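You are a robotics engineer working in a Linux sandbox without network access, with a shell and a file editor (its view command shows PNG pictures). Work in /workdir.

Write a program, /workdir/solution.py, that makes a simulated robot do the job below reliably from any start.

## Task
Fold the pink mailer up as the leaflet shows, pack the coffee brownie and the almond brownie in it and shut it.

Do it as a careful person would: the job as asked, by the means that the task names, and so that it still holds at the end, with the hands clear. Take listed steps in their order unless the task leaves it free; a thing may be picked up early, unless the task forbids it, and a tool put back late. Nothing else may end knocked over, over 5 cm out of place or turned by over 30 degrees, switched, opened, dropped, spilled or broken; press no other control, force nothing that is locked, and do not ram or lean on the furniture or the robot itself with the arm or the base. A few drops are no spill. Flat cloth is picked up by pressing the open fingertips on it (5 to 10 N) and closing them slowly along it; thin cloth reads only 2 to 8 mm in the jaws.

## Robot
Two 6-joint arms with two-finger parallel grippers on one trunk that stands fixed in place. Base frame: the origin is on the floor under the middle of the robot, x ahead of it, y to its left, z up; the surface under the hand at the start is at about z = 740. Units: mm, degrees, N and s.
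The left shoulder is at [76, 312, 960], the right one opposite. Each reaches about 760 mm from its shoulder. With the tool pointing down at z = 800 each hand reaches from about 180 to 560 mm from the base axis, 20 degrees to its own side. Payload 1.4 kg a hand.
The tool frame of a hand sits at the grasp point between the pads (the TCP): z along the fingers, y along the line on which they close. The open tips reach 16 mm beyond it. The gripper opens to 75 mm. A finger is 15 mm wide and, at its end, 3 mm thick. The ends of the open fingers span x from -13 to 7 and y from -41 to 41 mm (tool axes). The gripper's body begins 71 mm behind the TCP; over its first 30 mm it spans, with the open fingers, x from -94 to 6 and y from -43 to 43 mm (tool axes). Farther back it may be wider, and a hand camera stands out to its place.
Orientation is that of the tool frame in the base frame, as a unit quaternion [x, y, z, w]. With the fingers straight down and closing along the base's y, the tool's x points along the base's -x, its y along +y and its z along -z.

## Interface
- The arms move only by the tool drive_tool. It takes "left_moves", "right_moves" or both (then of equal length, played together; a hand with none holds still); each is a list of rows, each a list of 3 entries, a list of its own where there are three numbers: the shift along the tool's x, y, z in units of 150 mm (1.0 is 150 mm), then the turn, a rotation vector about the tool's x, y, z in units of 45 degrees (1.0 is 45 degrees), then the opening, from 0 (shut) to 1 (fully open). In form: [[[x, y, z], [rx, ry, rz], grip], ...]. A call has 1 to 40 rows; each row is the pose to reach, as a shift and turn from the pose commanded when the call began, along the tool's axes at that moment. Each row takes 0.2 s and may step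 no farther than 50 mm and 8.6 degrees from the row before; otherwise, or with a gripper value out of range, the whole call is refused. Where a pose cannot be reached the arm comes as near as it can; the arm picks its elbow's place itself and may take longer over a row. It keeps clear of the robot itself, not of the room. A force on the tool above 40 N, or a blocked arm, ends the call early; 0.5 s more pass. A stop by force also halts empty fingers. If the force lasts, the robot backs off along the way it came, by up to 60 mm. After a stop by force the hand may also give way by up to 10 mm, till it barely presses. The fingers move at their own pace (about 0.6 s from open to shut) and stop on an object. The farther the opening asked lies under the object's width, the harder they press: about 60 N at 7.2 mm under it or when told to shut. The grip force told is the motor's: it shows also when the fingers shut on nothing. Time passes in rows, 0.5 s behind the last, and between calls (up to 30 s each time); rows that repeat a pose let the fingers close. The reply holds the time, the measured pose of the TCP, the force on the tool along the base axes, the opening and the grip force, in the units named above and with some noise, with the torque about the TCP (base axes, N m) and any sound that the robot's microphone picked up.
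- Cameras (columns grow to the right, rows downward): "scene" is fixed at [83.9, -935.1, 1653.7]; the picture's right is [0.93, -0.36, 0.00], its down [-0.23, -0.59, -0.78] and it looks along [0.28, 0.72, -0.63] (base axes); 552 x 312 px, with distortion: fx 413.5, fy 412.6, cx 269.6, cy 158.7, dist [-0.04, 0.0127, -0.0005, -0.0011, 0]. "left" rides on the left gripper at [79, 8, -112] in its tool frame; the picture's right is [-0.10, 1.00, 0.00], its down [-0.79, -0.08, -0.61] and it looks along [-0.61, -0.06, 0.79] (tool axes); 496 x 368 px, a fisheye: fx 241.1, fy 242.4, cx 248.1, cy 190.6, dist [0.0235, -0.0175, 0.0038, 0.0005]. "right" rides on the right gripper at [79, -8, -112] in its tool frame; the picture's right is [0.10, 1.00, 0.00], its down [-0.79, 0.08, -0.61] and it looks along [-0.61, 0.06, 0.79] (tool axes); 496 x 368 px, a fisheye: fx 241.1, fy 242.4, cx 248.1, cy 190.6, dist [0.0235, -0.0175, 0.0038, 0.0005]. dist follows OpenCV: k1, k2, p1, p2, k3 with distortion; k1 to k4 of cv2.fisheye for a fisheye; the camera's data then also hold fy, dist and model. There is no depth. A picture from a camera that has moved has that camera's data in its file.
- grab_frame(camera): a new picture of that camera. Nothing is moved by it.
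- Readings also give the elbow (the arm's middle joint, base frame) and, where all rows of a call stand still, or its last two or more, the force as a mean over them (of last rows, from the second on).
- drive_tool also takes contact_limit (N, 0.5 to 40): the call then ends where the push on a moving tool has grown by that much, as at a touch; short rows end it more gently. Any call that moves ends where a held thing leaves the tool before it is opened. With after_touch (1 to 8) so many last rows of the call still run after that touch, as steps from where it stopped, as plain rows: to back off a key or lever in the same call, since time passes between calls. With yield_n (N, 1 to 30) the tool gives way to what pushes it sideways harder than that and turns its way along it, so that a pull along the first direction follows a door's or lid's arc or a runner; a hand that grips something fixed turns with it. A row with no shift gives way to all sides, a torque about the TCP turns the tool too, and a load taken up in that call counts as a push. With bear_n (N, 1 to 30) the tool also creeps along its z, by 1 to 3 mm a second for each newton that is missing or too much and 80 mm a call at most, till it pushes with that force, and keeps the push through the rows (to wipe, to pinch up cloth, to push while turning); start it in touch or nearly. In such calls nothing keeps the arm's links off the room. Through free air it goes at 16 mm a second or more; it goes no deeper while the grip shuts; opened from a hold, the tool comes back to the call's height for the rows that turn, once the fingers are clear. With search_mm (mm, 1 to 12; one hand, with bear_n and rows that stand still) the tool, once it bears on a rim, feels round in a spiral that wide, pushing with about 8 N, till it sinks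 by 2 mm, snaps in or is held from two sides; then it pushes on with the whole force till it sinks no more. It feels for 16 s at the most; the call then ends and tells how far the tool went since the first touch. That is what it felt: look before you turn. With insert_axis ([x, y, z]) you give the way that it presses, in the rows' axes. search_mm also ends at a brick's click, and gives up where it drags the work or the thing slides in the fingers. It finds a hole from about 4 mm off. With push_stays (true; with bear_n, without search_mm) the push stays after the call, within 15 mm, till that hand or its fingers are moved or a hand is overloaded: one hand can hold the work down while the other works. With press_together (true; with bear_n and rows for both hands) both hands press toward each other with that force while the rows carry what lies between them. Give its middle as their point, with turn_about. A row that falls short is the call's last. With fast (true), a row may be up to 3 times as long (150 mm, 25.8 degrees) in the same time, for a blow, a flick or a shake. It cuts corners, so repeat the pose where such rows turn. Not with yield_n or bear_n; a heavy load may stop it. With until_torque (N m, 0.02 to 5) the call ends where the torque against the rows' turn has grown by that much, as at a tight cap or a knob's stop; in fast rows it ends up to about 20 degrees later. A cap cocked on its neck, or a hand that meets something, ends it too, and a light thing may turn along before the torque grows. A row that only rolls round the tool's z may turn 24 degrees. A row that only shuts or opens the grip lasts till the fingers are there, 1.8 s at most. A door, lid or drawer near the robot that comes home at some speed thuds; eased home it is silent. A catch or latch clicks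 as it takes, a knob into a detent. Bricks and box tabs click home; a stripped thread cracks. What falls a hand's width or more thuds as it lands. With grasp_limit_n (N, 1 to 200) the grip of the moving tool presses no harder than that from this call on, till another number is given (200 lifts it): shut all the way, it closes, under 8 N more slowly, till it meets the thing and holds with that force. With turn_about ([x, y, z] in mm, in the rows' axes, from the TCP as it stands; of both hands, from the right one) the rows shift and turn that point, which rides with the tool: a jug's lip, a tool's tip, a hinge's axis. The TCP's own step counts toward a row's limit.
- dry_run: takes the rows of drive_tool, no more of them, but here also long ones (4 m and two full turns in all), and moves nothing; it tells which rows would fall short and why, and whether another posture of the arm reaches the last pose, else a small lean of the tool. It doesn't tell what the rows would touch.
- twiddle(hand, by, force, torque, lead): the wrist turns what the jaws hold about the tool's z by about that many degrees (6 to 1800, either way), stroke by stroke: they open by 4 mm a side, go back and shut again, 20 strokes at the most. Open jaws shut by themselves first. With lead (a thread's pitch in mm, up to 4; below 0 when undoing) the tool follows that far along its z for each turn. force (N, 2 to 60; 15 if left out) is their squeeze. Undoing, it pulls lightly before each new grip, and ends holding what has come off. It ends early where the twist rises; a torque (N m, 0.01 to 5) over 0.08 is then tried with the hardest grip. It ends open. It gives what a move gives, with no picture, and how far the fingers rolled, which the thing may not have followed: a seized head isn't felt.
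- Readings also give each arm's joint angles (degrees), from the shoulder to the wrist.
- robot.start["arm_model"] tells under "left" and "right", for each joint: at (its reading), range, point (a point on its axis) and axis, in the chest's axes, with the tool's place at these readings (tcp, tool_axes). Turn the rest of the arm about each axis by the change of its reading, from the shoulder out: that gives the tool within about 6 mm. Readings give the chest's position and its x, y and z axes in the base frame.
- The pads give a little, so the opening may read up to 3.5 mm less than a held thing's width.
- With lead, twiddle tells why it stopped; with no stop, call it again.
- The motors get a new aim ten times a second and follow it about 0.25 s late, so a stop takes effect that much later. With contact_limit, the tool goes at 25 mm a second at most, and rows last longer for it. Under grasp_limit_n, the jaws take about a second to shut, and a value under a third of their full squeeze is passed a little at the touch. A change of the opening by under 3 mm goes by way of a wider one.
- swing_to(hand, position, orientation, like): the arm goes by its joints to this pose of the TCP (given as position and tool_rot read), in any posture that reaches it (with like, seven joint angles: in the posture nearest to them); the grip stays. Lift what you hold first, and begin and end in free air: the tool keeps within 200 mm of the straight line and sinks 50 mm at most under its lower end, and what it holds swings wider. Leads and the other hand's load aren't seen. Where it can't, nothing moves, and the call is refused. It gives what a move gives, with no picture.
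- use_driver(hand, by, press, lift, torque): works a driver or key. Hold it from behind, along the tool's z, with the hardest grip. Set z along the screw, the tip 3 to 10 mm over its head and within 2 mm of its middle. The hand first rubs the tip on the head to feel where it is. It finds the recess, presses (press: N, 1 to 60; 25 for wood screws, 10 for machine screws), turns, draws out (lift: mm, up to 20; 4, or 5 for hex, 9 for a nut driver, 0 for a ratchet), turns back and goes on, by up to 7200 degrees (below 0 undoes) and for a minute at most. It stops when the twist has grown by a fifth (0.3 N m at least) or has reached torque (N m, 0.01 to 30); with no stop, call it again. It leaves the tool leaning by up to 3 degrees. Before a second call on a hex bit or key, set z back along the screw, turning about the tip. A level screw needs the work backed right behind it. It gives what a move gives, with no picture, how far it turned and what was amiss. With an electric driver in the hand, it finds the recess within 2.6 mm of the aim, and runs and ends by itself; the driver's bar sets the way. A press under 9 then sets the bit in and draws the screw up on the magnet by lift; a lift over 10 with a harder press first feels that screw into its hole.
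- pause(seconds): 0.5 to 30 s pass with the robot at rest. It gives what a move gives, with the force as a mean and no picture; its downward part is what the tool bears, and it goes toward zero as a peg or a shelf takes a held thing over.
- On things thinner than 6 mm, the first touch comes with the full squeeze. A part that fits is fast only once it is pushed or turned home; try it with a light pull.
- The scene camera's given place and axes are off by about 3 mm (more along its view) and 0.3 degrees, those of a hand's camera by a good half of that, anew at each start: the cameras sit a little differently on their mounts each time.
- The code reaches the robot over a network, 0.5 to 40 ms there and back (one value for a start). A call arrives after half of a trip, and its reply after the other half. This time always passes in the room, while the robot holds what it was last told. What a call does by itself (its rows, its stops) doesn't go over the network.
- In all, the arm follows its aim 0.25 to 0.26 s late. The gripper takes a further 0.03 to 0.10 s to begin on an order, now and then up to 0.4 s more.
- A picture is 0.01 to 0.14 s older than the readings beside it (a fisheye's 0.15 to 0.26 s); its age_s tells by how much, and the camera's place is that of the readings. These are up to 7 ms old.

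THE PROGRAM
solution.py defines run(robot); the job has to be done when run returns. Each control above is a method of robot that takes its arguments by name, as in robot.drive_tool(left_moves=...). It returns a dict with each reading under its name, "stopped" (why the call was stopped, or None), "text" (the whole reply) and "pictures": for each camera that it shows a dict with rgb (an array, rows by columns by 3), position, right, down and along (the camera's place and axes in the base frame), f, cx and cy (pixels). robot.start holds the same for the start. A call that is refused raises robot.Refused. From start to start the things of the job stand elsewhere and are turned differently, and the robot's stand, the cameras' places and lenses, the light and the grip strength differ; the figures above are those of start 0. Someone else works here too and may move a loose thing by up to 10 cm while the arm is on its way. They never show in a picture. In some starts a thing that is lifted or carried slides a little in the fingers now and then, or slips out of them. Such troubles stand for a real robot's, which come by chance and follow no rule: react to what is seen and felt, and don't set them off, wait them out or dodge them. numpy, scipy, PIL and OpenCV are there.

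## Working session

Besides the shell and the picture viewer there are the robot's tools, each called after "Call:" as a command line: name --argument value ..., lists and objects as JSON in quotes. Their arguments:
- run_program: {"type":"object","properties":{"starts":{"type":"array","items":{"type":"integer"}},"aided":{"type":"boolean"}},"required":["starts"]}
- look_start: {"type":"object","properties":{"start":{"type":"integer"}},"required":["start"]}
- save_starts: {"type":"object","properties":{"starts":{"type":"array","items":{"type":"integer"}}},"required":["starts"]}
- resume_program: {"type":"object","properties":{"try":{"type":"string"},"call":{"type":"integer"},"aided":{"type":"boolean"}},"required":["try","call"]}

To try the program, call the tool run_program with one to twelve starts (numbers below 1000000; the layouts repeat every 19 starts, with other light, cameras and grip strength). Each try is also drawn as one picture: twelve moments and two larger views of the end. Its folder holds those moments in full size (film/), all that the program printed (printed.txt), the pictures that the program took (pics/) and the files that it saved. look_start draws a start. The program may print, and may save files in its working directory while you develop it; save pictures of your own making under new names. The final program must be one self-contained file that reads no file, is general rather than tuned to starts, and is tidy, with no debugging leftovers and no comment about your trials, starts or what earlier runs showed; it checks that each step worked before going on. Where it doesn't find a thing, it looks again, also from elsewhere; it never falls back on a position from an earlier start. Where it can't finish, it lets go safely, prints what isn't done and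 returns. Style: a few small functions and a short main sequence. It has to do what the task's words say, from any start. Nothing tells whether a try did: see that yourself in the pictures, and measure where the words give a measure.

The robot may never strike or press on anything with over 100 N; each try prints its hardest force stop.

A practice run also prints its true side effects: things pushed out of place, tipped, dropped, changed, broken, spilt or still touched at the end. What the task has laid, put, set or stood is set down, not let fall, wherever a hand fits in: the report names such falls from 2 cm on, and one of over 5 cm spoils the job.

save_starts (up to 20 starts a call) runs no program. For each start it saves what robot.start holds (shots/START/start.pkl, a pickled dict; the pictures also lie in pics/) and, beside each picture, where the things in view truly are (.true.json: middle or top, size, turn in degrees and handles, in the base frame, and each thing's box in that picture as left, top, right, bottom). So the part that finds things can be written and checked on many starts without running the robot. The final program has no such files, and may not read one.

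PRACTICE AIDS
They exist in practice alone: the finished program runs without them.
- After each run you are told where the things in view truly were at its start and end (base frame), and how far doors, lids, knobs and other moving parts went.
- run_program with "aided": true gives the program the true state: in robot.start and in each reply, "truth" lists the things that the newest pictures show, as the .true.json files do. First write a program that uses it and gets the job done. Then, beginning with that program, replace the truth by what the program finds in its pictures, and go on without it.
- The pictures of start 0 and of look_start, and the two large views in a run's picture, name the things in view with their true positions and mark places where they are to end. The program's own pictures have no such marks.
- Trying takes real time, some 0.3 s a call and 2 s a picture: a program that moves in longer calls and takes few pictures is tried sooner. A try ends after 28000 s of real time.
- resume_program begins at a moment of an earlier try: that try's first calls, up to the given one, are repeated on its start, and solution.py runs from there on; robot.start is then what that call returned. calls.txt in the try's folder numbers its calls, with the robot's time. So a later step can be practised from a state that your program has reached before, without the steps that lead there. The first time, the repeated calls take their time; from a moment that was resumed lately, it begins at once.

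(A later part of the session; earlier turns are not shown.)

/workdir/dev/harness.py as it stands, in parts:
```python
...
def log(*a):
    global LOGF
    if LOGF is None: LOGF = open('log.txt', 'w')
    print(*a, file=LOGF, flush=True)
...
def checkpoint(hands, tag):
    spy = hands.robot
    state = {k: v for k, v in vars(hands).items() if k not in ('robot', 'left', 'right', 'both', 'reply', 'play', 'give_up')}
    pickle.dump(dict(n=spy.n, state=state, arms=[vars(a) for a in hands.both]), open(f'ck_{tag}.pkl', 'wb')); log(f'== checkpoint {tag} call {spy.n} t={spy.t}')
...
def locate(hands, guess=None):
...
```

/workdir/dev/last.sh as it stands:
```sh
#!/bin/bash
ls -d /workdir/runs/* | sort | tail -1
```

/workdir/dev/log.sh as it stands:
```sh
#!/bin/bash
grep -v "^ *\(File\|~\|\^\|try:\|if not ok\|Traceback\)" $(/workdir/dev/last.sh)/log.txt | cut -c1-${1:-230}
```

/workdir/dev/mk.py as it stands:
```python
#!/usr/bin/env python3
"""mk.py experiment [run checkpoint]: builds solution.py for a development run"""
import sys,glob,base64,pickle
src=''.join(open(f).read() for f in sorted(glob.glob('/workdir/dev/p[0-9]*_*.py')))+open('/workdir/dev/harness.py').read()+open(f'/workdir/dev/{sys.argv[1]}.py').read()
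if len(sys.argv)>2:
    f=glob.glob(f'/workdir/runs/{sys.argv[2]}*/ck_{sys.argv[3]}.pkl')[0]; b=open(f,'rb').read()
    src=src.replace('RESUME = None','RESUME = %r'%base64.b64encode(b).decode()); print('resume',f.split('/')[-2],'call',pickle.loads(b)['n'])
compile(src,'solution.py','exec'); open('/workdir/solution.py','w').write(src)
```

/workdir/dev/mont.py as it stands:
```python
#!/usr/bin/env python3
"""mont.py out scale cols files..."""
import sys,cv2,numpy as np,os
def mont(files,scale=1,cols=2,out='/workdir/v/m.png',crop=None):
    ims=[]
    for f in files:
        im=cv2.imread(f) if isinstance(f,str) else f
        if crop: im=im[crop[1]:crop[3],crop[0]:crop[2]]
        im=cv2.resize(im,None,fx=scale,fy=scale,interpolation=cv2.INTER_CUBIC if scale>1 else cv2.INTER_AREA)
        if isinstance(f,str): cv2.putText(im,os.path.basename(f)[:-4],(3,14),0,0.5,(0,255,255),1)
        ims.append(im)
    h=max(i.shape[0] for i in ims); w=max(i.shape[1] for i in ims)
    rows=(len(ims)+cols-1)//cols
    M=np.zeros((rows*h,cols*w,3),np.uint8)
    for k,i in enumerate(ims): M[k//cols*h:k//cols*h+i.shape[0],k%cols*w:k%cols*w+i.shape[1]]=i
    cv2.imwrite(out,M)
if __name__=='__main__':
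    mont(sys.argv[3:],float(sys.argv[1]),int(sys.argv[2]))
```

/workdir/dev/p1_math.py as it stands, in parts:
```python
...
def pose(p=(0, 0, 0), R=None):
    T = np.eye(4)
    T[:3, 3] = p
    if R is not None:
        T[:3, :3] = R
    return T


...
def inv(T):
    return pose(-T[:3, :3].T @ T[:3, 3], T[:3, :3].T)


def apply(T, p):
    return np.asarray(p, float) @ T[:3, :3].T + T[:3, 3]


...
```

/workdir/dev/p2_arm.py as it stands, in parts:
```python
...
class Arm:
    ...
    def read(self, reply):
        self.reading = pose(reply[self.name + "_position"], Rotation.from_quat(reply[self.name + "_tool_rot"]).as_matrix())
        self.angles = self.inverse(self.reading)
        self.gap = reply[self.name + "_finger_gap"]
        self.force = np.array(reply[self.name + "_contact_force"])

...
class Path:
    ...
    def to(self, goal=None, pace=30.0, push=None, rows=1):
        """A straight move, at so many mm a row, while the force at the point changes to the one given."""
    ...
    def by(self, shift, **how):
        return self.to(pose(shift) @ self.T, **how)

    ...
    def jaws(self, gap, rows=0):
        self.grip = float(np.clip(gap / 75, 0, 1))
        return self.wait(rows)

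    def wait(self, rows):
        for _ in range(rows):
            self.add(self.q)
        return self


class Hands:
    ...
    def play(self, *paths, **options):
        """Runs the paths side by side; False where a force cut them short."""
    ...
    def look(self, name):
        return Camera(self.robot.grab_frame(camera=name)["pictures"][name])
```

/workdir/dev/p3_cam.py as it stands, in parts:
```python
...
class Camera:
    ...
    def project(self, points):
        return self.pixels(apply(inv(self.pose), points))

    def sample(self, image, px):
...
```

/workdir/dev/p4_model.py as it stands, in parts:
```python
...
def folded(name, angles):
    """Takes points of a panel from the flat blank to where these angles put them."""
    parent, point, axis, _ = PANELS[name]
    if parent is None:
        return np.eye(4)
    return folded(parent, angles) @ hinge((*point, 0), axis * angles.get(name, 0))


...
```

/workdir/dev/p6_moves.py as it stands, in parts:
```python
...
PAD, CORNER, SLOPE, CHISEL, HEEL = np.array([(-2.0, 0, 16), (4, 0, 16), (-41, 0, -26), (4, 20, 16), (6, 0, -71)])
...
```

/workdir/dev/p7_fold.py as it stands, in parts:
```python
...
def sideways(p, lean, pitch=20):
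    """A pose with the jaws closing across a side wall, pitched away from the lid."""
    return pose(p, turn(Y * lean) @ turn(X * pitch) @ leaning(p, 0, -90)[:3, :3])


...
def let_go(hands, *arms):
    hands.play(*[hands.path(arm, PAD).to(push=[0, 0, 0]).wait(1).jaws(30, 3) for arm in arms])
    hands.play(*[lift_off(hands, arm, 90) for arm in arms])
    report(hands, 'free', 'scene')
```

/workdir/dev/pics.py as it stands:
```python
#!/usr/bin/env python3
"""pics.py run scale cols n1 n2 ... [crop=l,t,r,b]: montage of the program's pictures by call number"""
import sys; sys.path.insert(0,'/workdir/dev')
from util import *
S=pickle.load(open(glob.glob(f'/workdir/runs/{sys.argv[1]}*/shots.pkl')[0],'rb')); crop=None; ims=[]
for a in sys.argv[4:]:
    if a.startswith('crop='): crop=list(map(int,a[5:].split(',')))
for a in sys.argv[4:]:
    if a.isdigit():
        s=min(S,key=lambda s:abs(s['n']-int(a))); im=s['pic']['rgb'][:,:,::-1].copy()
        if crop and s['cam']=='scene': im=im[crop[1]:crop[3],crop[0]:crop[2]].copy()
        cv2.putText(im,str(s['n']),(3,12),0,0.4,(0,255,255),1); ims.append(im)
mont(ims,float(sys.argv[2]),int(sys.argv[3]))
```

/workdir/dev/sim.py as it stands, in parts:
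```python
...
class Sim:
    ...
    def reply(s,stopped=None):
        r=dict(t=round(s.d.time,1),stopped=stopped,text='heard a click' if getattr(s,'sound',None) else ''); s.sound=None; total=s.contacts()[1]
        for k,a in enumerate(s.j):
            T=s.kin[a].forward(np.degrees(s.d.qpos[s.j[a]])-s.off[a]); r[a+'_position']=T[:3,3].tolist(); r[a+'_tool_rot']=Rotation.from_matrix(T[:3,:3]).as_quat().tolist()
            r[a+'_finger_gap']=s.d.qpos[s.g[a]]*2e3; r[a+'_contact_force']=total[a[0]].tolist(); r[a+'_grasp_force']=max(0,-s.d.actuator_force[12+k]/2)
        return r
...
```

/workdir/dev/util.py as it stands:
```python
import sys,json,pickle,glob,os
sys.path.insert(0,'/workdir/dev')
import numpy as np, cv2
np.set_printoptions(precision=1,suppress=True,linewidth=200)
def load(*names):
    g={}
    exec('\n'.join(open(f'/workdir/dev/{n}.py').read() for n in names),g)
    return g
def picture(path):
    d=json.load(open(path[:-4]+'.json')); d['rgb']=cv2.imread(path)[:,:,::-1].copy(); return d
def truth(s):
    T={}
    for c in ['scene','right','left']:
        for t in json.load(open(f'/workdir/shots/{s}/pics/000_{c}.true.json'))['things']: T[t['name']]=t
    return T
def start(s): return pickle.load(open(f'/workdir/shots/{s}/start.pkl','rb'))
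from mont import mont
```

Call:
resume_program --try "030_start17" --call 214 --aided true

```text
start 17: the program ran to its end; ended at 469 s after 19 calls; force stops 0; side effects: post box left front ear is still touched; post box left back ear is still touched; picture: runs/031_start17/film.png
truly, at the start (base frame, mm): pink mailer middle [384.0, -31.0, 741.0], turned -90.0 degrees; coffee brownie middle [540.0, 257.0, 750.0], turned 69.0 degrees; pink mailer inside top [388.0, -31.0, 743.0], turned -90.0 degrees; almond brownie middle [364.0, -406.0, 750.0], turned -140.0 degrees; pink mailer right front ear middle [293.0, -154.0, 741.0], turned to -0.0 degrees (shut 90.0, open 0.0); pink mailer right outer wall middle [385.0, -161.0, 741.0], turned to 0.0 degrees (shut 90.0, open 0.0); pink mailer right wall top middle [385.0, -196.0, 741.0], turned to 0.0 degrees (shut 90.0, open 0.0); pink mailer right inner wall middle [385.0, -231.0, 741.0], turned to 0.0 degrees (shut 90.0, open 0.0); pink mailer front wall middle [291.0, -32.0, 741.0], turned to 0.0 degrees (shut 90.0, open 0.0); pink mailer right back ear middle [476.0, -153.0, 741.0], turned to 0.0 degrees (shut 90.0, open 0.0); pink mailer back wall middle [477.0, -31.0, 741.0], turned to -0.0 degrees (shut 90.0, open 0.0); pink mailer left front ear middle [291.0, 90.0, 741.0], turned to -0.0 degrees (shut 90.0, open 0.0); pink mailer left outer wall middle [383.0, 99.0, 741.0], turned to 0.0 degrees (shut 90.0, open 0.0); pink mailer right lid wing middle [570.0, -141.0, 741.0], turned to 0.0 degrees (shut 90.0, open 0.0); pink mailer left inner wall middle [382.0, 168.0, 741.0], turned to 0.0 degrees (shut 90.0, open 0.0); pink mailer lid middle [568.0, -30.0, 741.0], turned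 to -0.0 degrees (shut 90.0, open 0.0)
truly, at the end (base frame, mm): pink mailer middle [438.0, -2.0, 741.0], turned -88.0 degrees; coffee brownie middle [540.0, 257.0, 750.0], turned 69.0 degrees; pink mailer inside top [442.0, -1.0, 743.0], turned -88.0 degrees; almond brownie middle [364.0, -406.0, 750.0], turned -140.0 degrees; pink mailer right lid wing middle [516.0, -110.0, 864.0], turned to 1.1 degrees (shut 90.0, open 0.0); pink mailer right inner wall middle [441.0, -109.0, 806.0], turned to 71.1 degrees (shut 90.0, open 0.0); pink mailer left front ear middle [402.0, 87.0, 771.0], turned to 101.1 degrees (shut 90.0, open 0.0); pink mailer left back ear middle [470.0, 98.0, 772.0], turned to 82.6 degrees (shut 90.0, open 0.0); pink mailer right wall top middle [442.0, -139.0, 794.0], turned to 42.2 degrees (shut 90.0, open 0.0); pink mailer front wall middle [378.0, -3.0, 773.0], turned to 92.0 degrees (shut 90.0, open 0.0); pink mailer back wall middle [500.0, 0.0, 773.0], turned to 89.0 degrees (shut 90.0, open 0.0); pink mailer right back ear middle [475.0, -97.0, 772.0], turned to 86.2 degrees (shut 90.0, open 0.0); pink mailer right outer wall middle [441.0, -120.0, 766.0], turned to 51.3 degrees (shut 90.0, open 0.0); pink mailer right front ear middle [408.0, -98.0, 771.0], turned to 88.4 degrees (shut 90.0, open 0.0); pink mailer lid middle [513.0, 1.0, 863.0], turned to -11.2 degrees (shut 90.0, open 0.0); pink mailer left outer wall middle [435.0, 128.0, 742.0], turned to 0.8 degrees (shut 90.0, open 0.0)
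truly, parts that move: pink mailer right front ear turns from 90 (shut) to 0 (open) degrees: -0 at the start, -0 to 90.1 on the way, 88.4 at the end; pink mailer right outer wall turns from 90 (shut) to 0 (open) degrees: 0 at the start, 0 to 90.5 on the way, 51.3 at the end; pink mailer right wall top turns from 90 (shut) to 0 (open) degrees: 0 at the start, 0 to 77.5 on the way, 42.2 at the end; pink mailer right inner wall turns from 90 (shut) to 0 (open) degrees: 0 at the start, 0 to 129.8 on the way, 71.1 at the end; pink mailer front wall turns from 90 (shut) to 0 (open) degrees: 0 at the start, 0 to 92.2 on the way, 92 at the end; pink mailer right back ear turns from 90 (shut) to 0 (open) degrees: 0 at the start, 0 to 90.1 on the way, 86.2 at the end; pink mailer back wall turns from 90 (shut) to 0 (open) degrees: -0 at the start, -0 to 92.2 on the way, 89 at the end; pink mailer left front ear turns from 90 (shut) to 0 (open) degrees: -0 at the start, -0 to 101.1 on the way, 101.1 at the end
```

```bash
cd /workdir; dev/log.sh 220
```

```text
#216 a: B=89 F=91 Lbe=82 Lfe=100 Lid=-11 Rbe=90 Rfe=90 Riw=119 Row=90 Rwt=53 box=438,-1,-88,0 | r tip(91,-39,72) off(-4,3,6) F(0,1,-12) g16/0N
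    [91.4, 89.0, 90.1, 53.0, 118.6]
#218 b: Riw=108 Rwt=70
    [91.3, 89.0, 89.9, 69.6, 108.3]
#220 c: 
    [91.3, 89.0, 89.9, 69.5, 108.7]
#222 d: Riw=91 Rwt=78 | r tip(88,-41,66) off(-8,1,0) F(2,-1,-22) g22/10N
    [91.2, 89.1, 90.4, 77.5, 90.6]
#224 e:  | r tip(88,-41,66) off(-8,1,0) F(2,-1,-22) g22/10N
    [91.2, 89.2, 90.4, 77.3, 90.7]
#226 f: Riw=98 Rwt=74
    [91.2, 89.3, 89.3, 74.3, 97.5]
#228 g: 
    [91.2, 89.3, 89.3, 74.0, 98.1]
== checkpoint pinched call 229 t=464.4
#232 free: Rbe=86 Rfe=88 Riw=71 Row=51 Rwt=42 box=438,-2,-88,0 | l tip(-101,-4,59) off(-1,-1,1) F(1,0,-21) g47/0N | r tip(91,37,114) off(-4,9,10) F(0,0,-2) g30/0N
  located 438.4 -1.6 -88.2 
    [92.0, 89.0, 51.3, 42.2, 71.1]
wall 48 sim 469.4
```

```bash
cd /workdir/dev; cat > e20.py <<'E'
STEP = 0
def now(hands):
    a = [hands.robot.fresh.get(k, {}).get('now') for k in ('right outer wall', 'right wall top', 'right inner wall')]; R = hands.right
    log('   ', a, 'tab', None if None in a else apply(folded(('inner', 1), dict(zip([(n, 1) for n in ('outer', 'rim', 'inner')], a))), [233.2, 0, 0])[::2], 'gap', R.gap, hands.reply['right_grasp_force'], 'heel', apply(inv(hands.box) @ R.place, HEEL), 'tip', apply(inv(hands.box) @ R.place, PAD))
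def experiment(hands):
    L, R = hands.both; arm = R
    def go(tag, gap, force, lean, z=66, limit=35):
        path = hands.path(arm, HEEL)
        hands.play(path.jaws(gap).to(sideways([95.5, -42, z], lean, 48), push=-Z * force, pace=8).wait(3), grasp_limit_n=limit); text = hands.reply['text']; hands.look('scene'); log(tag); now(hands)
        return 'click' in text or hands.robot.fresh.get('right wall top', {}).get('now', 0) > 85
    go('a', 16, 10, 0)
    go('b', 7, 14, 0) or go('c', 7, 24, 0) or go('d', 10.2, 24, 0) or go('e', 5, 24, -2) or go('f', 9, 24, -2) or go('g', 12.2, 24, -2) or go('h', 8, 24, -5, limit=60) or go('i', 11.2, 24, -5)
    hands.look('right')
    checkpoint(hands, 'pinched')
    let_go(hands, R); locate(hands); now(hands)
E
cd ..; python3 dev/mk.py e20 030 rolledright
```

```text
resume 030_start17 call 214
```

Call:
resume_program --try "030_start17" --call 214 --aided true

```text
start 17: the program ran to its end; ended at 473 s after 23 calls; force stops 0; side effects: post box left front ear is still touched; post box left back ear is still touched; picture: runs/032_start17/film.png
truly, at the start (base frame, mm): pink mailer middle [384.0, -31.0, 741.0], turned -90.0 degrees; coffee brownie middle [540.0, 257.0, 750.0], turned 69.0 degrees; pink mailer inside top [388.0, -31.0, 743.0], turned -90.0 degrees; almond brownie middle [364.0, -406.0, 750.0], turned -140.0 degrees; pink mailer right front ear middle [293.0, -154.0, 741.0], turned to -0.0 degrees (shut 90.0, open 0.0); pink mailer right outer wall middle [385.0, -161.0, 741.0], turned to 0.0 degrees (shut 90.0, open 0.0); pink mailer right wall top middle [385.0, -196.0, 741.0], turned to 0.0 degrees (shut 90.0, open 0.0); pink mailer right inner wall middle [385.0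, -231.0, 741.0], turned to 0.0 degrees (shut 90.0, open 0.0); pink mailer front wall middle [291.0, -32.0, 741.0], turned to 0.0 degrees (shut 90.0, open 0.0); pink mailer right back ear middle [476.0, -153.0, 741.0], turned to 0.0 degrees (shut 90.0, open 0.0); pink mailer back wall middle [477.0, -31.0, 741.0], turned to -0.0 degrees (shut 90.0, open 0.0); pink mailer left front ear middle [291.0, 90.0, 741.0], turned to -0.0 degrees (shut 90.0, open 0.0); pink mailer left outer wall middle [383.0, 99.0, 741.0], turned to 0.0 degrees (shut 90.0, open 0.0); pink mailer right lid wing middle [570.0, -141.0, 741.0], turned to 0.0 degrees (shut 90.0, open 0.0); pink mailer left inner wall middle [382.0, 168.0, 741.0], turned to 0.0 degrees (shut 90.0, open 0.0); pink mailer lid middle [568.0, -30.0, 741.0], turned to -0.0 degrees (shut 90.0, open 0.0)
truly, at the end (base frame, mm): pink mailer middle [438.0, -1.0, 741.0], turned -88.0 degrees; coffee brownie middle [540.0, 257.0, 750.0], turned 69.0 degrees; pink mailer inside top [442.0, -1.0, 743.0], turned -88.0 degrees; almond brownie middle [364.0, -406.0, 750.0], turned -140.0 degrees; pink mailer right inner wall middle [441.0, -109.0, 807.0], turned to 70.9 degrees (shut 90.0, open 0.0); pink mailer right lid wing middle [516.0, -110.0, 864.0], turned to 1.1 degrees (shut 90.0, open 0.0); pink mailer left front ear middle [402.0, 87.0, 771.0], turned to 101.0 degrees (shut 90.0, open 0.0); pink mailer left back ear middle [470.0, 98.0, 772.0], turned to 82.6 degrees (shut 90.0, open 0.0); pink mailer right wall top middle [442.0, -139.0, 794.0], turned to 40.0 degrees (shut 90.0, open 0.0); pink mailer front wall middle [378.0, -3.0, 773.0], turned to 91.9 degrees (shut 90.0, open 0.0); pink mailer back wall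 middle [500.0, 0.0, 773.0], turned to 89.1 degrees (shut 90.0, open 0.0); pink mailer right back ear middle [476.0, -97.0, 772.0], turned to 86.3 degrees (shut 90.0, open 0.0); pink mailer right outer wall middle [442.0, -119.0, 766.0], turned to 51.2 degrees (shut 90.0, open 0.0); pink mailer right front ear middle [408.0, -98.0, 771.0], turned to 88.3 degrees (shut 90.0, open 0.0); pink mailer lid middle [513.0, 1.0, 863.0], turned to -11.2 degrees (shut 90.0, open 0.0); pink mailer left outer wall middle [435.0, 129.0, 742.0], turned to 0.7 degrees (shut 90.0, open 0.0)
truly, parts that move: pink mailer right front ear turns from 90 (shut) to 0 (open) degrees: -0 at the start, -0 to 90.1 on the way, 88.3 at the end; pink mailer right outer wall turns from 90 (shut) to 0 (open) degrees: 0 at the start, 0 to 90.5 on the way, 51.2 at the end; pink mailer right wall top turns from 90 (shut) to 0 (open) degrees: 0 at the start, 0 to 70 on the way, 40 at the end; pink mailer right inner wall turns from 90 (shut) to 0 (open) degrees: 0 at the start, 0 to 129.8 on the way, 70.9 at the end; pink mailer front wall turns from 90 (shut) to 0 (open) degrees: 0 at the start, 0 to 92.2 on the way, 91.9 at the end; pink mailer right back ear turns from 90 (shut) to 0 (open) degrees: 0 at the start, 0 to 90.1 on the way, 86.3 at the end; pink mailer back wall turns from 90 (shut) to 0 (open) degrees: -0 at the start, -0 to 92.2 on the way, 89.1 at the end; pink mailer left front ear turns from 90 (shut) to 0 (open) degrees: -0 at the start, -0 to 101 on the way, 101 at the end
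```

```bash
cd /workdir; dev/log.sh 220
```

```text
a
    [90.3, 49.6, 122.5] tab [84.3  2.9] gap 14.8 0.5 heel [ 91.6 -38.9  71.8] tip [90.4 32.4 21.3]
b
    [90.4, 58.2, 121.3] tab [92.1  1.5] gap 8.7 17.7 heel [ 93.9 -39.   70.8] tip [93.3 32.1 20. ]
c
    [90.4, 59.6, 119.9] tab [92.   1.4] gap 8.7 17.8 heel [ 96.8 -42.6  65.1] tip [96.8 27.4 12.8]
d
    [90.0, 68.5, 111.0] tab [91.6  0.5] gap 9.5 0.4 heel [ 96.6 -42.5  64.3] tip [96.8 27.5 12. ]
e
    [90.0, 69.9, 110.2] tab [92.2  0.4] gap 8.7 39.1 heel [ 96.3 -41.3  65.1] tip [96.7 29.  13.3]
f
    [89.9, 69.4, 109.2] tab [90.5  0.5] gap 11.1 9.7 heel [ 95.7 -42.2  64.9] tip [97.  27.8 12.7]
g
    [89.8, 69.6, 107.0] tab [88.3  0.6] gap 13.4 7.1 heel [ 94.6 -42.   65.3] tip [96.4 28.2 13.4]
h
    [90.0, 70.0, 110.1] tab [92.2  0.4] gap 9.9 14.4 heel [ 93.7 -41.   65.3] tip [96.8 29.3 13.5]
i
    [90.0, 69.8, 110.2] tab [92.1  0.4] gap 11.2 3.0 heel [ 92.9 -41.2  65.8] tip [97.8 29.1 14.1]
== checkpoint pinched call 233 t=468.0
#236 free: B=89 F=92 Lbe=82 Lfe=101 Lid=-11 Rbe=86 Rfe=88 Riw=71 Row=51 Rwt=40 box=438,-1,-88,0 | l tip(-101,-4,59) off(-1,-1,1) F(1,0,-21) g47/0N | r tip(93,33,115) off(-6,5,11) F(0,2,-3) g30/0N
  located 438.4 -1.4 -88.2 
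    [51.2, 40.0, 70.9] tab [75.8 75.9] gap 30.3 0.0 heel [ 91.2 -41.1 164.1] tip [ 95.   30.8 114.6]
wall 53 sim 472.8
```

```bash
cd /workdir; python3 - <<'E'
import sys; sys.path.insert(0,'dev')
from util import *
S=pickle.load(open('runs/032_start17/shots.pkl','rb'))
s=S[7]
for k in ('pink mailer','right outer wall','right wall top','right inner wall','front wall','right front ear'): print(s['truth'].get(k))
T={t['name']:t for t in truth(17)} if callable(truth) else None
for k in ('pink mailer right wall top','pink mailer right inner wall'): print(T[k])
E
python3 dev/pics.py 032 1.6 2 232; cat runs/032_start17/calls.txt | tail -8
```

```text
{'name': 'pink mailer', 'centre': [438.0, -1.0, 741.0], 'size': [196.0, 123.0, 3.0], 'yaw': -88.0, 'tilt': 0, 'foot_top_z': [740.0, 743.0]}
{'name': 'pink mailer right outer wall', 'centre': [441.0, -99.0, 773.0], 'moves': 'turns', 'axis': [-1.0, -0.03, 0.0], 'pivot': [441.0, -99.0, 741.0], 'now': 90.0, 'shut_open': [90.0, 0.0]}
{'name': 'pink mailer right wall top', 'centre': [441.0, -96.0, 806.0], 'moves': 'turns', 'axis': [-1.0, -0.03, 0.0], 'pivot': [441.0, -99.0, 804.0], 'now': 70.0, 'shut_open': [90.0, 0.0]}
{'name': 'pink mailer right inner wall', 'centre': [441.0, -93.0, 776.0], 'handles': [[441.0, -93.0, 753.0]], 'moves': 'turns', 'axis': [-1.0, -0.03, 0.0], 'pivot': [441.0, -93.0, 807.0], 'now': 110.1, 'shut_open': [90.0, 0.0]}
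{'name': 'pink mailer front wall', 'centre': [378.0, -3.0, 773.0], 'moves': 'turns', 'axis': [-0.03, 1.0, 0.0], 'pivot': [377.0, -3.0, 741.0], 'now': 91.3, 'shut_open': [90.0, 0.0]}
{'name': 'pink mailer right front ear', 'centre': [408.0, -97.0, 771.0], 'handles': [[430.0, -97.0, 767.0]], 'moves': 'turns', 'axis': [0.02, 0.0, 1.0], 'pivot': [381.0, -98.0, 774.0], 'now': 89.6, 'shut_open': [90.0, 0.0]}
230 465.3 s grab_frame
231 468.0 s drive_tool
232 468.0 s grab_frame
233 468.1 s grab_frame
234 471.2 s drive_tool
235 472.8 s drive_tool
236 472.8 s grab_frame
237 472.9 s grab_frameTraceback (most recent call last):
  File "<stdin>", line 6, in <module>
TypeError: string indices must be integers, not 'str'
```

```bash
cd /workdir; python3 - <<'E'
import sys; sys.path.insert(0,'dev')
from util import *
K=load('p1_math','p2_arm','p3_cam','p4_model')
S=pickle.load(open('runs/005_start17/shots.pkl','rb'))
ims=[]
for s in S:
    if s['cam']=='scene' or s['box'] is None: continue
    cam=K['Camera'](s['pic']); cam.pose=s['pose']
    for sg in (1,-1):
        u,v=np.meshgrid(np.arange(215,245,.125)*sg,np.arange(65,-65,-.25))
        P=K['apply'](s['box'],np.stack([u,v,np.full_like(u,1.5)],-1))
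        px=cam.project(P); c=K['apply'](K['inv'](s['box']),cam.pose[:3,3]); d=np.linalg.norm(P.mean((0,1))-cam.pose[:3,3])
        if (px>0).all() and (px<[496,368]).all():
            im=cam.sample(cam.rgb,px)[:,:,::-1].copy()
            for U in (230,235): im[::6,int((U-215)*8)]=0
            ims.append((d,im,(c*[sg,1,1]).round()))
ims.sort(key=lambda x:x[0]); print([(int(d),c) for d,_,c in ims[:5]])
mont([i for _,i,_ in ims[:5]],1,5)
E
```

```text
[(206, array([183.,  -7., 202.])), (206, array([183.,  -7., 202.])), (268, array([138., -83., 240.])), (268, array([136., -83., 239.])), (318, array([  48., -192.,  179.]))]
```

View /workdir/v/m.png

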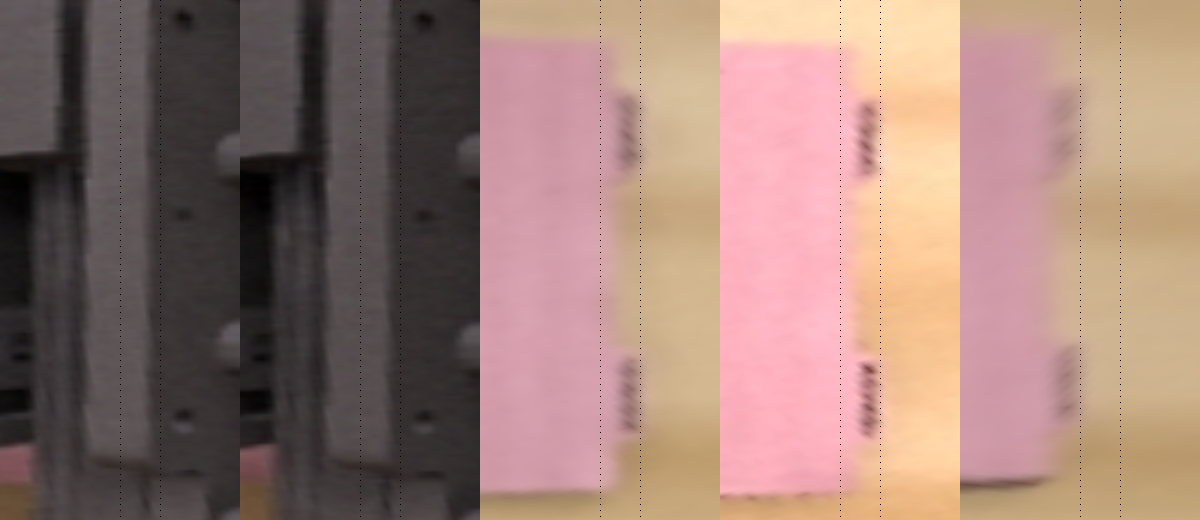

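```bash
cd /workdir/dev; python3 - <<'E'
s=open('e20.py').read()
i=s.index("    go('b'"); j=s.index("    hands.look('right')")
s=s[:i]+"""    go('b', 7, 14, 0)
    for f in (22, 26, 29, 32, 35, 38):
        if go(str(f), 10.2, f, 0) or hands.right.push[2] > -5: break
        log('     force', hands.right.force)
"""+s[j:]
open('e20.py','w').write(s)
E
cd ..; python3 dev/mk.py e20 030 rolledright
```

```text
resume 030_start17 call 214
```

Call:
resume_program --try "030_start17" --call 214 --aided true

```text
start 17: the program ran to its end; ended at 468 s after 21 calls; force stops 0; side effects: post box left front ear is still touched; post box left back ear is still touched; picture: runs/033_start17/film.png
truly, at the start (base frame, mm): pink mailer middle [384.0, -31.0, 741.0], turned -90.0 degrees; coffee brownie middle [540.0, 257.0, 750.0], turned 69.0 degrees; pink mailer inside top [388.0, -31.0, 743.0], turned -90.0 degrees; almond brownie middle [364.0, -406.0, 750.0], turned -140.0 degrees; pink mailer right front ear middle [293.0, -154.0, 741.0], turned to -0.0 degrees (shut 90.0, open 0.0); pink mailer right outer wall middle [385.0, -161.0, 741.0], turned to 0.0 degrees (shut 90.0, open 0.0); pink mailer right wall top middle [385.0, -196.0, 741.0], turned to 0.0 degrees (shut 90.0, open 0.0); pink mailer right inner wall middle [385.0, -231.0, 741.0], turned to 0.0 degrees (shut 90.0, open 0.0); pink mailer front wall middle [291.0, -32.0, 741.0], turned to 0.0 degrees (shut 90.0, open 0.0); pink mailer right back ear middle [476.0, -153.0, 741.0], turned to 0.0 degrees (shut 90.0, open 0.0); pink mailer back wall middle [477.0, -31.0, 741.0], turned to -0.0 degrees (shut 90.0, open 0.0); pink mailer left front ear middle [291.0, 90.0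, 741.0], turned to -0.0 degrees (shut 90.0, open 0.0); pink mailer left outer wall middle [383.0, 99.0, 741.0], turned to 0.0 degrees (shut 90.0, open 0.0); pink mailer right lid wing middle [570.0, -141.0, 741.0], turned to 0.0 degrees (shut 90.0, open 0.0); pink mailer left inner wall middle [382.0, 168.0, 741.0], turned to 0.0 degrees (shut 90.0, open 0.0); pink mailer lid middle [568.0, -30.0, 741.0], turned to -0.0 degrees (shut 90.0, open 0.0)
truly, at the end (base frame, mm): pink mailer middle [438.0, -18.0, 761.0], turned -89.0 degrees; coffee brownie middle [540.0, 257.0, 750.0], turned 69.0 degrees; pink mailer inside top [441.0, -17.0, 763.0], turned -89.0 degrees; almond brownie middle [364.0, -406.0, 750.0], turned -140.0 degrees; pink mailer right wall top middle [440.0, -113.0, 846.0], turned to 39.9 degrees (shut 90.0, open 0.0); pink mailer right inner wall middle [439.0, -83.0, 835.0], turned to 76.4 degrees (shut 90.0, open 0.0); pink mailer right back ear middle [478.0, -105.0, 813.0], turned to 87.2 degrees (shut 90.0, open 0.0); pink mailer right outer wall middle [440.0, -115.0, 812.0], turned to 78.0 degrees (shut 90.0, open 0.0); pink mailer left front ear middle [401.0, 85.0, 772.0], turned to 81.1 degrees (shut 90.0, open 0.0); pink mailer right front ear middle [405.0, -106.0, 809.0], turned to 88.8 degrees (shut 90.0, open 0.0); pink mailer left back ear middle [475.0, 90.0, 774.0], turned to 74.6 degrees (shut 90.0, open 0.0); pink mailer front wall middle [376.0, -13.0, 792.0], turned to 89.7 degrees (shut 90.0, open 0.0); pink mailer right lid wing middle [529.0, -101.0, 900.0], turned to 1.1 degrees (shut 90.0, open 0.0); pink mailer back wall middle [503.0, -10.0, 792.0], turned to 82.1 degrees (shut 90.0, open 0.0); pink mailer left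 outer wall middle [435.0, 110.0, 742.0], turned to 10.3 degrees (shut 90.0, open 0.0); pink mailer lid middle [527.0, 7.0, 878.0], turned to -11.2 degrees (shut 90.0, open 0.0)
truly, parts that move: pink mailer right front ear turns from 90 (shut) to 0 (open) degrees: -0 at the start, -0 to 90.1 on the way, 88.8 at the end; pink mailer right outer wall turns from 90 (shut) to 0 (open) degrees: 0 at the start, 0 to 90.5 on the way, 78 at the end; pink mailer right wall top turns from 90 (shut) to 0 (open) degrees: 0 at the start, 0 to 70.5 on the way, 39.9 at the end; pink mailer right inner wall turns from 90 (shut) to 0 (open) degrees: 0 at the start, 0 to 129.8 on the way, 76.4 at the end; pink mailer front wall turns from 90 (shut) to 0 (open) degrees: 0 at the start, 0 to 92.2 on the way, 89.7 at the end; pink mailer right back ear turns from 90 (shut) to 0 (open) degrees: 0 at the start, 0 to 90.1 on the way, 87.2 at the end; pink mailer back wall turns from 90 (shut) to 0 (open) degrees: -0 at the start, -0 to 92.2 on the way, 82.1 at the end; pink mailer left front ear turns from 90 (shut) to 0 (open) degrees: -0 at the start, -0 to 99.9 on the way, 81.1 at the end
```

```bash
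cd /workdir; dev/log.sh 220
```

```text
a
    [90.4, 43.8, 126.1] tab [82.3  3.8] gap 16.0 2.4 heel [ 90.8 -39.2  72.1] tip [89.8 32.2 21.8]
b
    [90.5, 56.6, 122.6] tab [91.9  1.7] gap 8.5 23.6 heel [ 93.7 -39.3  70.9] tip [93.4 31.9 20.2]
22
    [90.2, 63.9, 115.6] tab [91.8  1. ] gap 9.4 1.4 heel [ 95.2 -40.9  67.6] tip [95.2 29.5 15.9]
     force [-6.1  0.5 24.9]
26
    [90.0, 67.7, 112.1] tab [92.   0.6] gap 9.4 0.9 heel [ 97.1 -43.5  63.5] tip [97.6 26.3 11. ]
     force [-4.4  2.1 27.9]
29
    [90.0, 68.9, 110.8] tab [91.8  0.5] gap 9.4 1.9 heel [ 97.4 -43.9  63. ] tip [97.9 26.  10.6]
     force [-5.3  0.8 30.5]
32
    [89.9, 69.8, 109.9] tab [91.8  0.4] gap 9.4 2.1 heel [ 97.7 -44.   62.7] tip [98.3 25.7 10.1]
     force [-3.7 -0.2 31.7]
35
    [89.9, 70.5, 109.2] tab [91.7  0.3] gap 9.5 2.7 heel [ 97.9 -44.2  62.5] tip [98.7 25.4  9.7]
     force [-4.9 -0.3 35.4]
  #229 STOPPED stopped in row 3 (right hand): the arm was blocked (hand on something outside); the commanded pose is now the 
38
    [89.9, 70.3, 109.1] tab [91.4  0.3] gap 9.5 3.7 heel [ 94.5 -38.   70.5] tip [94.4 33.4 20.1]
== checkpoint pinched call 231 t=464.4
#234 free: B=84 F=90 Lbe=75 Lfe=80 Low=11 Lid=-11 Rbe=88 Rfe=89 Riw=80 Row=80 Rwt=41 box=438,-20,-89,12 | l tip(-98,-3,61) off(1,0,0) F(0,0,0) g48/0N | r tip(96,33,106) off(2,0,-4) F(0,-2,2) g30/0N
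  located 437.6 -18.0 -88.9 Riw=77 Row=78 box=438,-18,-89,11
    [78.3, 39.9, 77.1] tab [45.2 50.5] gap 29.8 0.1 heel [ 80.9 -38.4 157. ] tip [ 80.8  32.7 106.1]
wall 50 sim 467.5
```

```bash
cd /workdir/dev; python3 - <<'E'
s=open('e20.py').read()
i=s.index("    go('b'"); j=s.index("    hands.look('right')")
s=s[:i]+"""    go('b', 7, 14, 0)
    go('c', 10.2, 14, 0)
    hands.play(hands.path(L, SLOPE).to(push=[0, 0, 0]).by(Z * 12, pace=6).wait(1)); hands.look('scene'); now(hands)
    go('d', 10.2, 20, 0) or go('e', 10.2, 26, 0) or go('f', 7, 26, 0) or go('g', 10.2, 30, 0)
"""+s[j:]
s=s.replace("log('   ', a, 'tab'","log('   ', [hands.robot.fresh.get(k, {}).get('now') for k in ('front wall', 'back wall')], a, 'tab'")
open('e20.py','w').write(s)
E
cd ..; python3 dev/mk.py e20 030 rolledright; python3 - <<'E'
import pickle
for r in ('031','032','033'):
    S=pickle.load(open(f'/workdir/runs/{r}_start17/shots.pkl','rb')); print(r,[tuple(s['truth'].get(k,{}).get('now') for k in('front wall','back wall','right wall top')) for s in S])
E
```

```text
resume 030_start17 call 214
031 [(91.4, 89.0, 53.0), (91.3, 89.0, 69.6), (91.3, 89.0, 69.5), (91.2, 89.1, 77.5), (91.2, 89.2, 77.3), (91.2, 89.3, 74.3), (91.2, 89.3, 74.0), (91.2, 89.3, 74.0), (92.0, 89.0, 42.2), (92.0, 89.0, 42.2)]
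032 [(91.4, 88.9, 49.6), (91.4, 89.0, 58.2), (91.4, 89.0, 59.6), (91.4, 89.0, 68.5), (91.3, 89.1, 69.9), (91.3, 89.1, 69.4), (91.3, 89.1, 69.6), (91.3, 89.1, 70.0), (91.3, 89.2, 69.8), (91.3, 89.2, 69.8), (91.9, 89.1, 40.0), (91.9, 89.1, 40.0)]
033 [(91.5, 88.9, 43.8), (91.4, 89.0, 56.6), (91.4, 89.0, 63.9), (91.4, 89.0, 67.7), (91.3, 89.0, 68.9), (91.3, 89.0, 69.8), (91.3, 89.0, 70.5), (91.3, 89.0, 70.3), (91.3, 89.0, 70.2), (89.9, 83.7, 40.6), (89.7, 82.7, 39.9)]
```

Call:
resume_program --try "030_start17" --call 214 --aided true

```text
start 17: the program ran to its end; ended at 468 s after 17 calls; force stops 0; side effects: none; picture: runs/034_start17/film.png
truly, at the start (base frame, mm): pink mailer middle [384.0, -31.0, 741.0], turned -90.0 degrees; coffee brownie middle [540.0, 257.0, 750.0], turned 69.0 degrees; pink mailer inside top [388.0, -31.0, 743.0], turned -90.0 degrees; almond brownie middle [364.0, -406.0, 750.0], turned -140.0 degrees; pink mailer right front ear middle [293.0, -154.0, 741.0], turned to -0.0 degrees (shut 90.0, open 0.0); pink mailer right outer wall middle [385.0, -161.0, 741.0], turned to 0.0 degrees (shut 90.0, open 0.0); pink mailer right wall top middle [385.0, -196.0, 741.0], turned to 0.0 degrees (shut 90.0, open 0.0); pink mailer right inner wall middle [385.0, -231.0, 741.0], turned to 0.0 degrees (shut 90.0, open 0.0); pink mailer front wall middle [291.0, -32.0, 741.0], turned to 0.0 degrees (shut 90.0, open 0.0); pink mailer right back ear middle [476.0, -153.0, 741.0], turned to 0.0 degrees (shut 90.0, open 0.0); pink mailer back wall middle [477.0, -31.0, 741.0], turned to -0.0 degrees (shut 90.0, open 0.0); pink mailer left front ear middle [291.0, 90.0, 741.0], turned to -0.0 degrees (shut 90.0,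 open 0.0); pink mailer left outer wall middle [383.0, 99.0, 741.0], turned to 0.0 degrees (shut 90.0, open 0.0); pink mailer right lid wing middle [570.0, -141.0, 741.0], turned to 0.0 degrees (shut 90.0, open 0.0); pink mailer left inner wall middle [382.0, 168.0, 741.0], turned to 0.0 degrees (shut 90.0, open 0.0); pink mailer lid middle [568.0, -30.0, 741.0], turned to -0.0 degrees (shut 90.0, open 0.0)
truly, at the end (base frame, mm): pink mailer middle [438.0, -7.0, 742.0], turned -87.0 degrees; coffee brownie middle [540.0, 257.0, 750.0], turned 69.0 degrees; pink mailer inside top [442.0, -7.0, 743.0], turned -87.0 degrees; almond brownie middle [364.0, -406.0, 750.0], turned -140.0 degrees; pink mailer right wall top middle [443.0, -102.0, 805.0], turned to 79.3 degrees (shut 90.0, open 0.0); pink mailer left front ear middle [396.0, 87.0, 775.0], turned to 88.5 degrees (shut 90.0, open 0.0); pink mailer right lid wing middle [530.0, -113.0, 862.0], turned to 1.1 degrees (shut 90.0, open 0.0); pink mailer left back ear middle [471.0, 95.0, 774.0], turned to 79.2 degrees (shut 90.0, open 0.0); pink mailer right inner wall middle [443.0, -98.0, 775.0], turned to 100.0 degrees (shut 90.0, open 0.0); pink mailer right back ear middle [480.0, -100.0, 775.0], turned to 89.5 degrees (shut 90.0, open 0.0); pink mailer right outer wall middle [443.0, -105.0, 773.0], turned to 89.6 degrees (shut 90.0, open 0.0); pink mailer front wall middle [373.0, -10.0, 773.0], turned to 83.8 degrees (shut 90.0, open 0.0); pink mailer back wall middle [503.0, -4.0, 773.0], turned to 83.8 degrees (shut 90.0, open 0.0); pink mailer right front ear middle [406.0, -104.0, 775.0], turned to 89.5 degrees (shut 90.0, open 0.0); pink mailer left outer wall middle [432.0, 123.0, 742.0], turned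 to -0.0 degrees (shut 90.0, open 0.0); pink mailer lid middle [524.0, -2.0, 861.0], turned to -11.2 degrees (shut 90.0, open 0.0)
truly, parts that move: pink mailer right front ear turns from 90 (shut) to 0 (open) degrees: -0 at the start, -0 to 90.1 on the way, 89.5 at the end; pink mailer right outer wall turns from 90 (shut) to 0 (open) degrees: 0 at the start, 0 to 90.5 on the way, 89.6 at the end; pink mailer right wall top turns from 90 (shut) to 0 (open) degrees: 0 at the start, 0 to 80.2 on the way, 79.3 at the end; pink mailer right inner wall turns from 90 (shut) to 0 (open) degrees: 0 at the start, 0 to 129.8 on the way, 100 at the end; pink mailer front wall turns from 90 (shut) to 0 (open) degrees: 0 at the start, 0 to 92.2 on the way, 83.8 at the end; pink mailer right back ear turns from 90 (shut) to 0 (open) degrees: 0 at the start, 0 to 90.1 on the way, 89.5 at the end; pink mailer back wall turns from 90 (shut) to 0 (open) degrees: -0 at the start, -0 to 92.2 on the way, 83.8 at the end; pink mailer left front ear turns from 90 (shut) to 0 (open) degrees: -0 at the start, -0 to 99.9 on the way, 88.5 at the end
```

```bash
cd /workdir; dev/log.sh 220
```

```text
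a
    [91.5, 88.9] [90.4, 43.8, 126.1] tab [82.3  3.8] gap 16.0 2.4 heel [ 90.8 -39.2  72.1] tip [89.8 32.2 21.8]
b
    [91.4, 89.0] [90.5, 56.6, 122.6] tab [91.9  1.7] gap 8.5 23.6 heel [ 93.7 -39.3  70.9] tip [93.4 31.9 20.2]
c
    [91.4, 89.0] [90.4, 59.6, 119.4] tab [91.5  1.4] gap 9.4 1.6 heel [ 93.6 -39.1  70.7] tip [93.2 32.  19.9]
    [83.6, 83.4] [89.9, 73.0, 107.2] tab [92.2  0. ] gap 9.4 1.5 heel [ 94.1 -39.2  69.7] tip [93.7 31.9 18.8]
d
    [83.6, 83.6] [89.9, 78.1, 102.2] tab [92.2 -0.5] gap 9.4 2.1 heel [ 95.  -40.4  68. ] tip [94.8 30.3 16.6]
  #225 t=462.9 ['heard: click, click']
e
    [83.8, 83.8] [89.7, 80.2, 100.1] tab [92.1 -0.7] gap 9.4 2.1 heel [ 97.7 -43.5  62.6] tip [97.9 26.3 10. ]
== checkpoint pinched call 227 t=462.9
#230 free: B=84 F=84 Lbe=79 Lfe=88 Lid=-11 Rbe=90 Rfe=90 Riw=100 Row=90 Rwt=79 box=438,-7,-87,0 | l tip(-101,-7,67) off(-1,-4,-2) F(0,1,0) g48/0N | r tip(94,36,114) off(-1,8,10) F(0,1,-2) g30/0N
  located 438.2 -7.0 -87.1 
    [83.8, 83.8] [89.6, 79.3, 100.0] tab [91.  -0.6] gap 30.4 0.1 heel [ 90.3 -40.1 163.5] tip [ 91.2  31.8 113.8]
wall 39 sim 468.1
```

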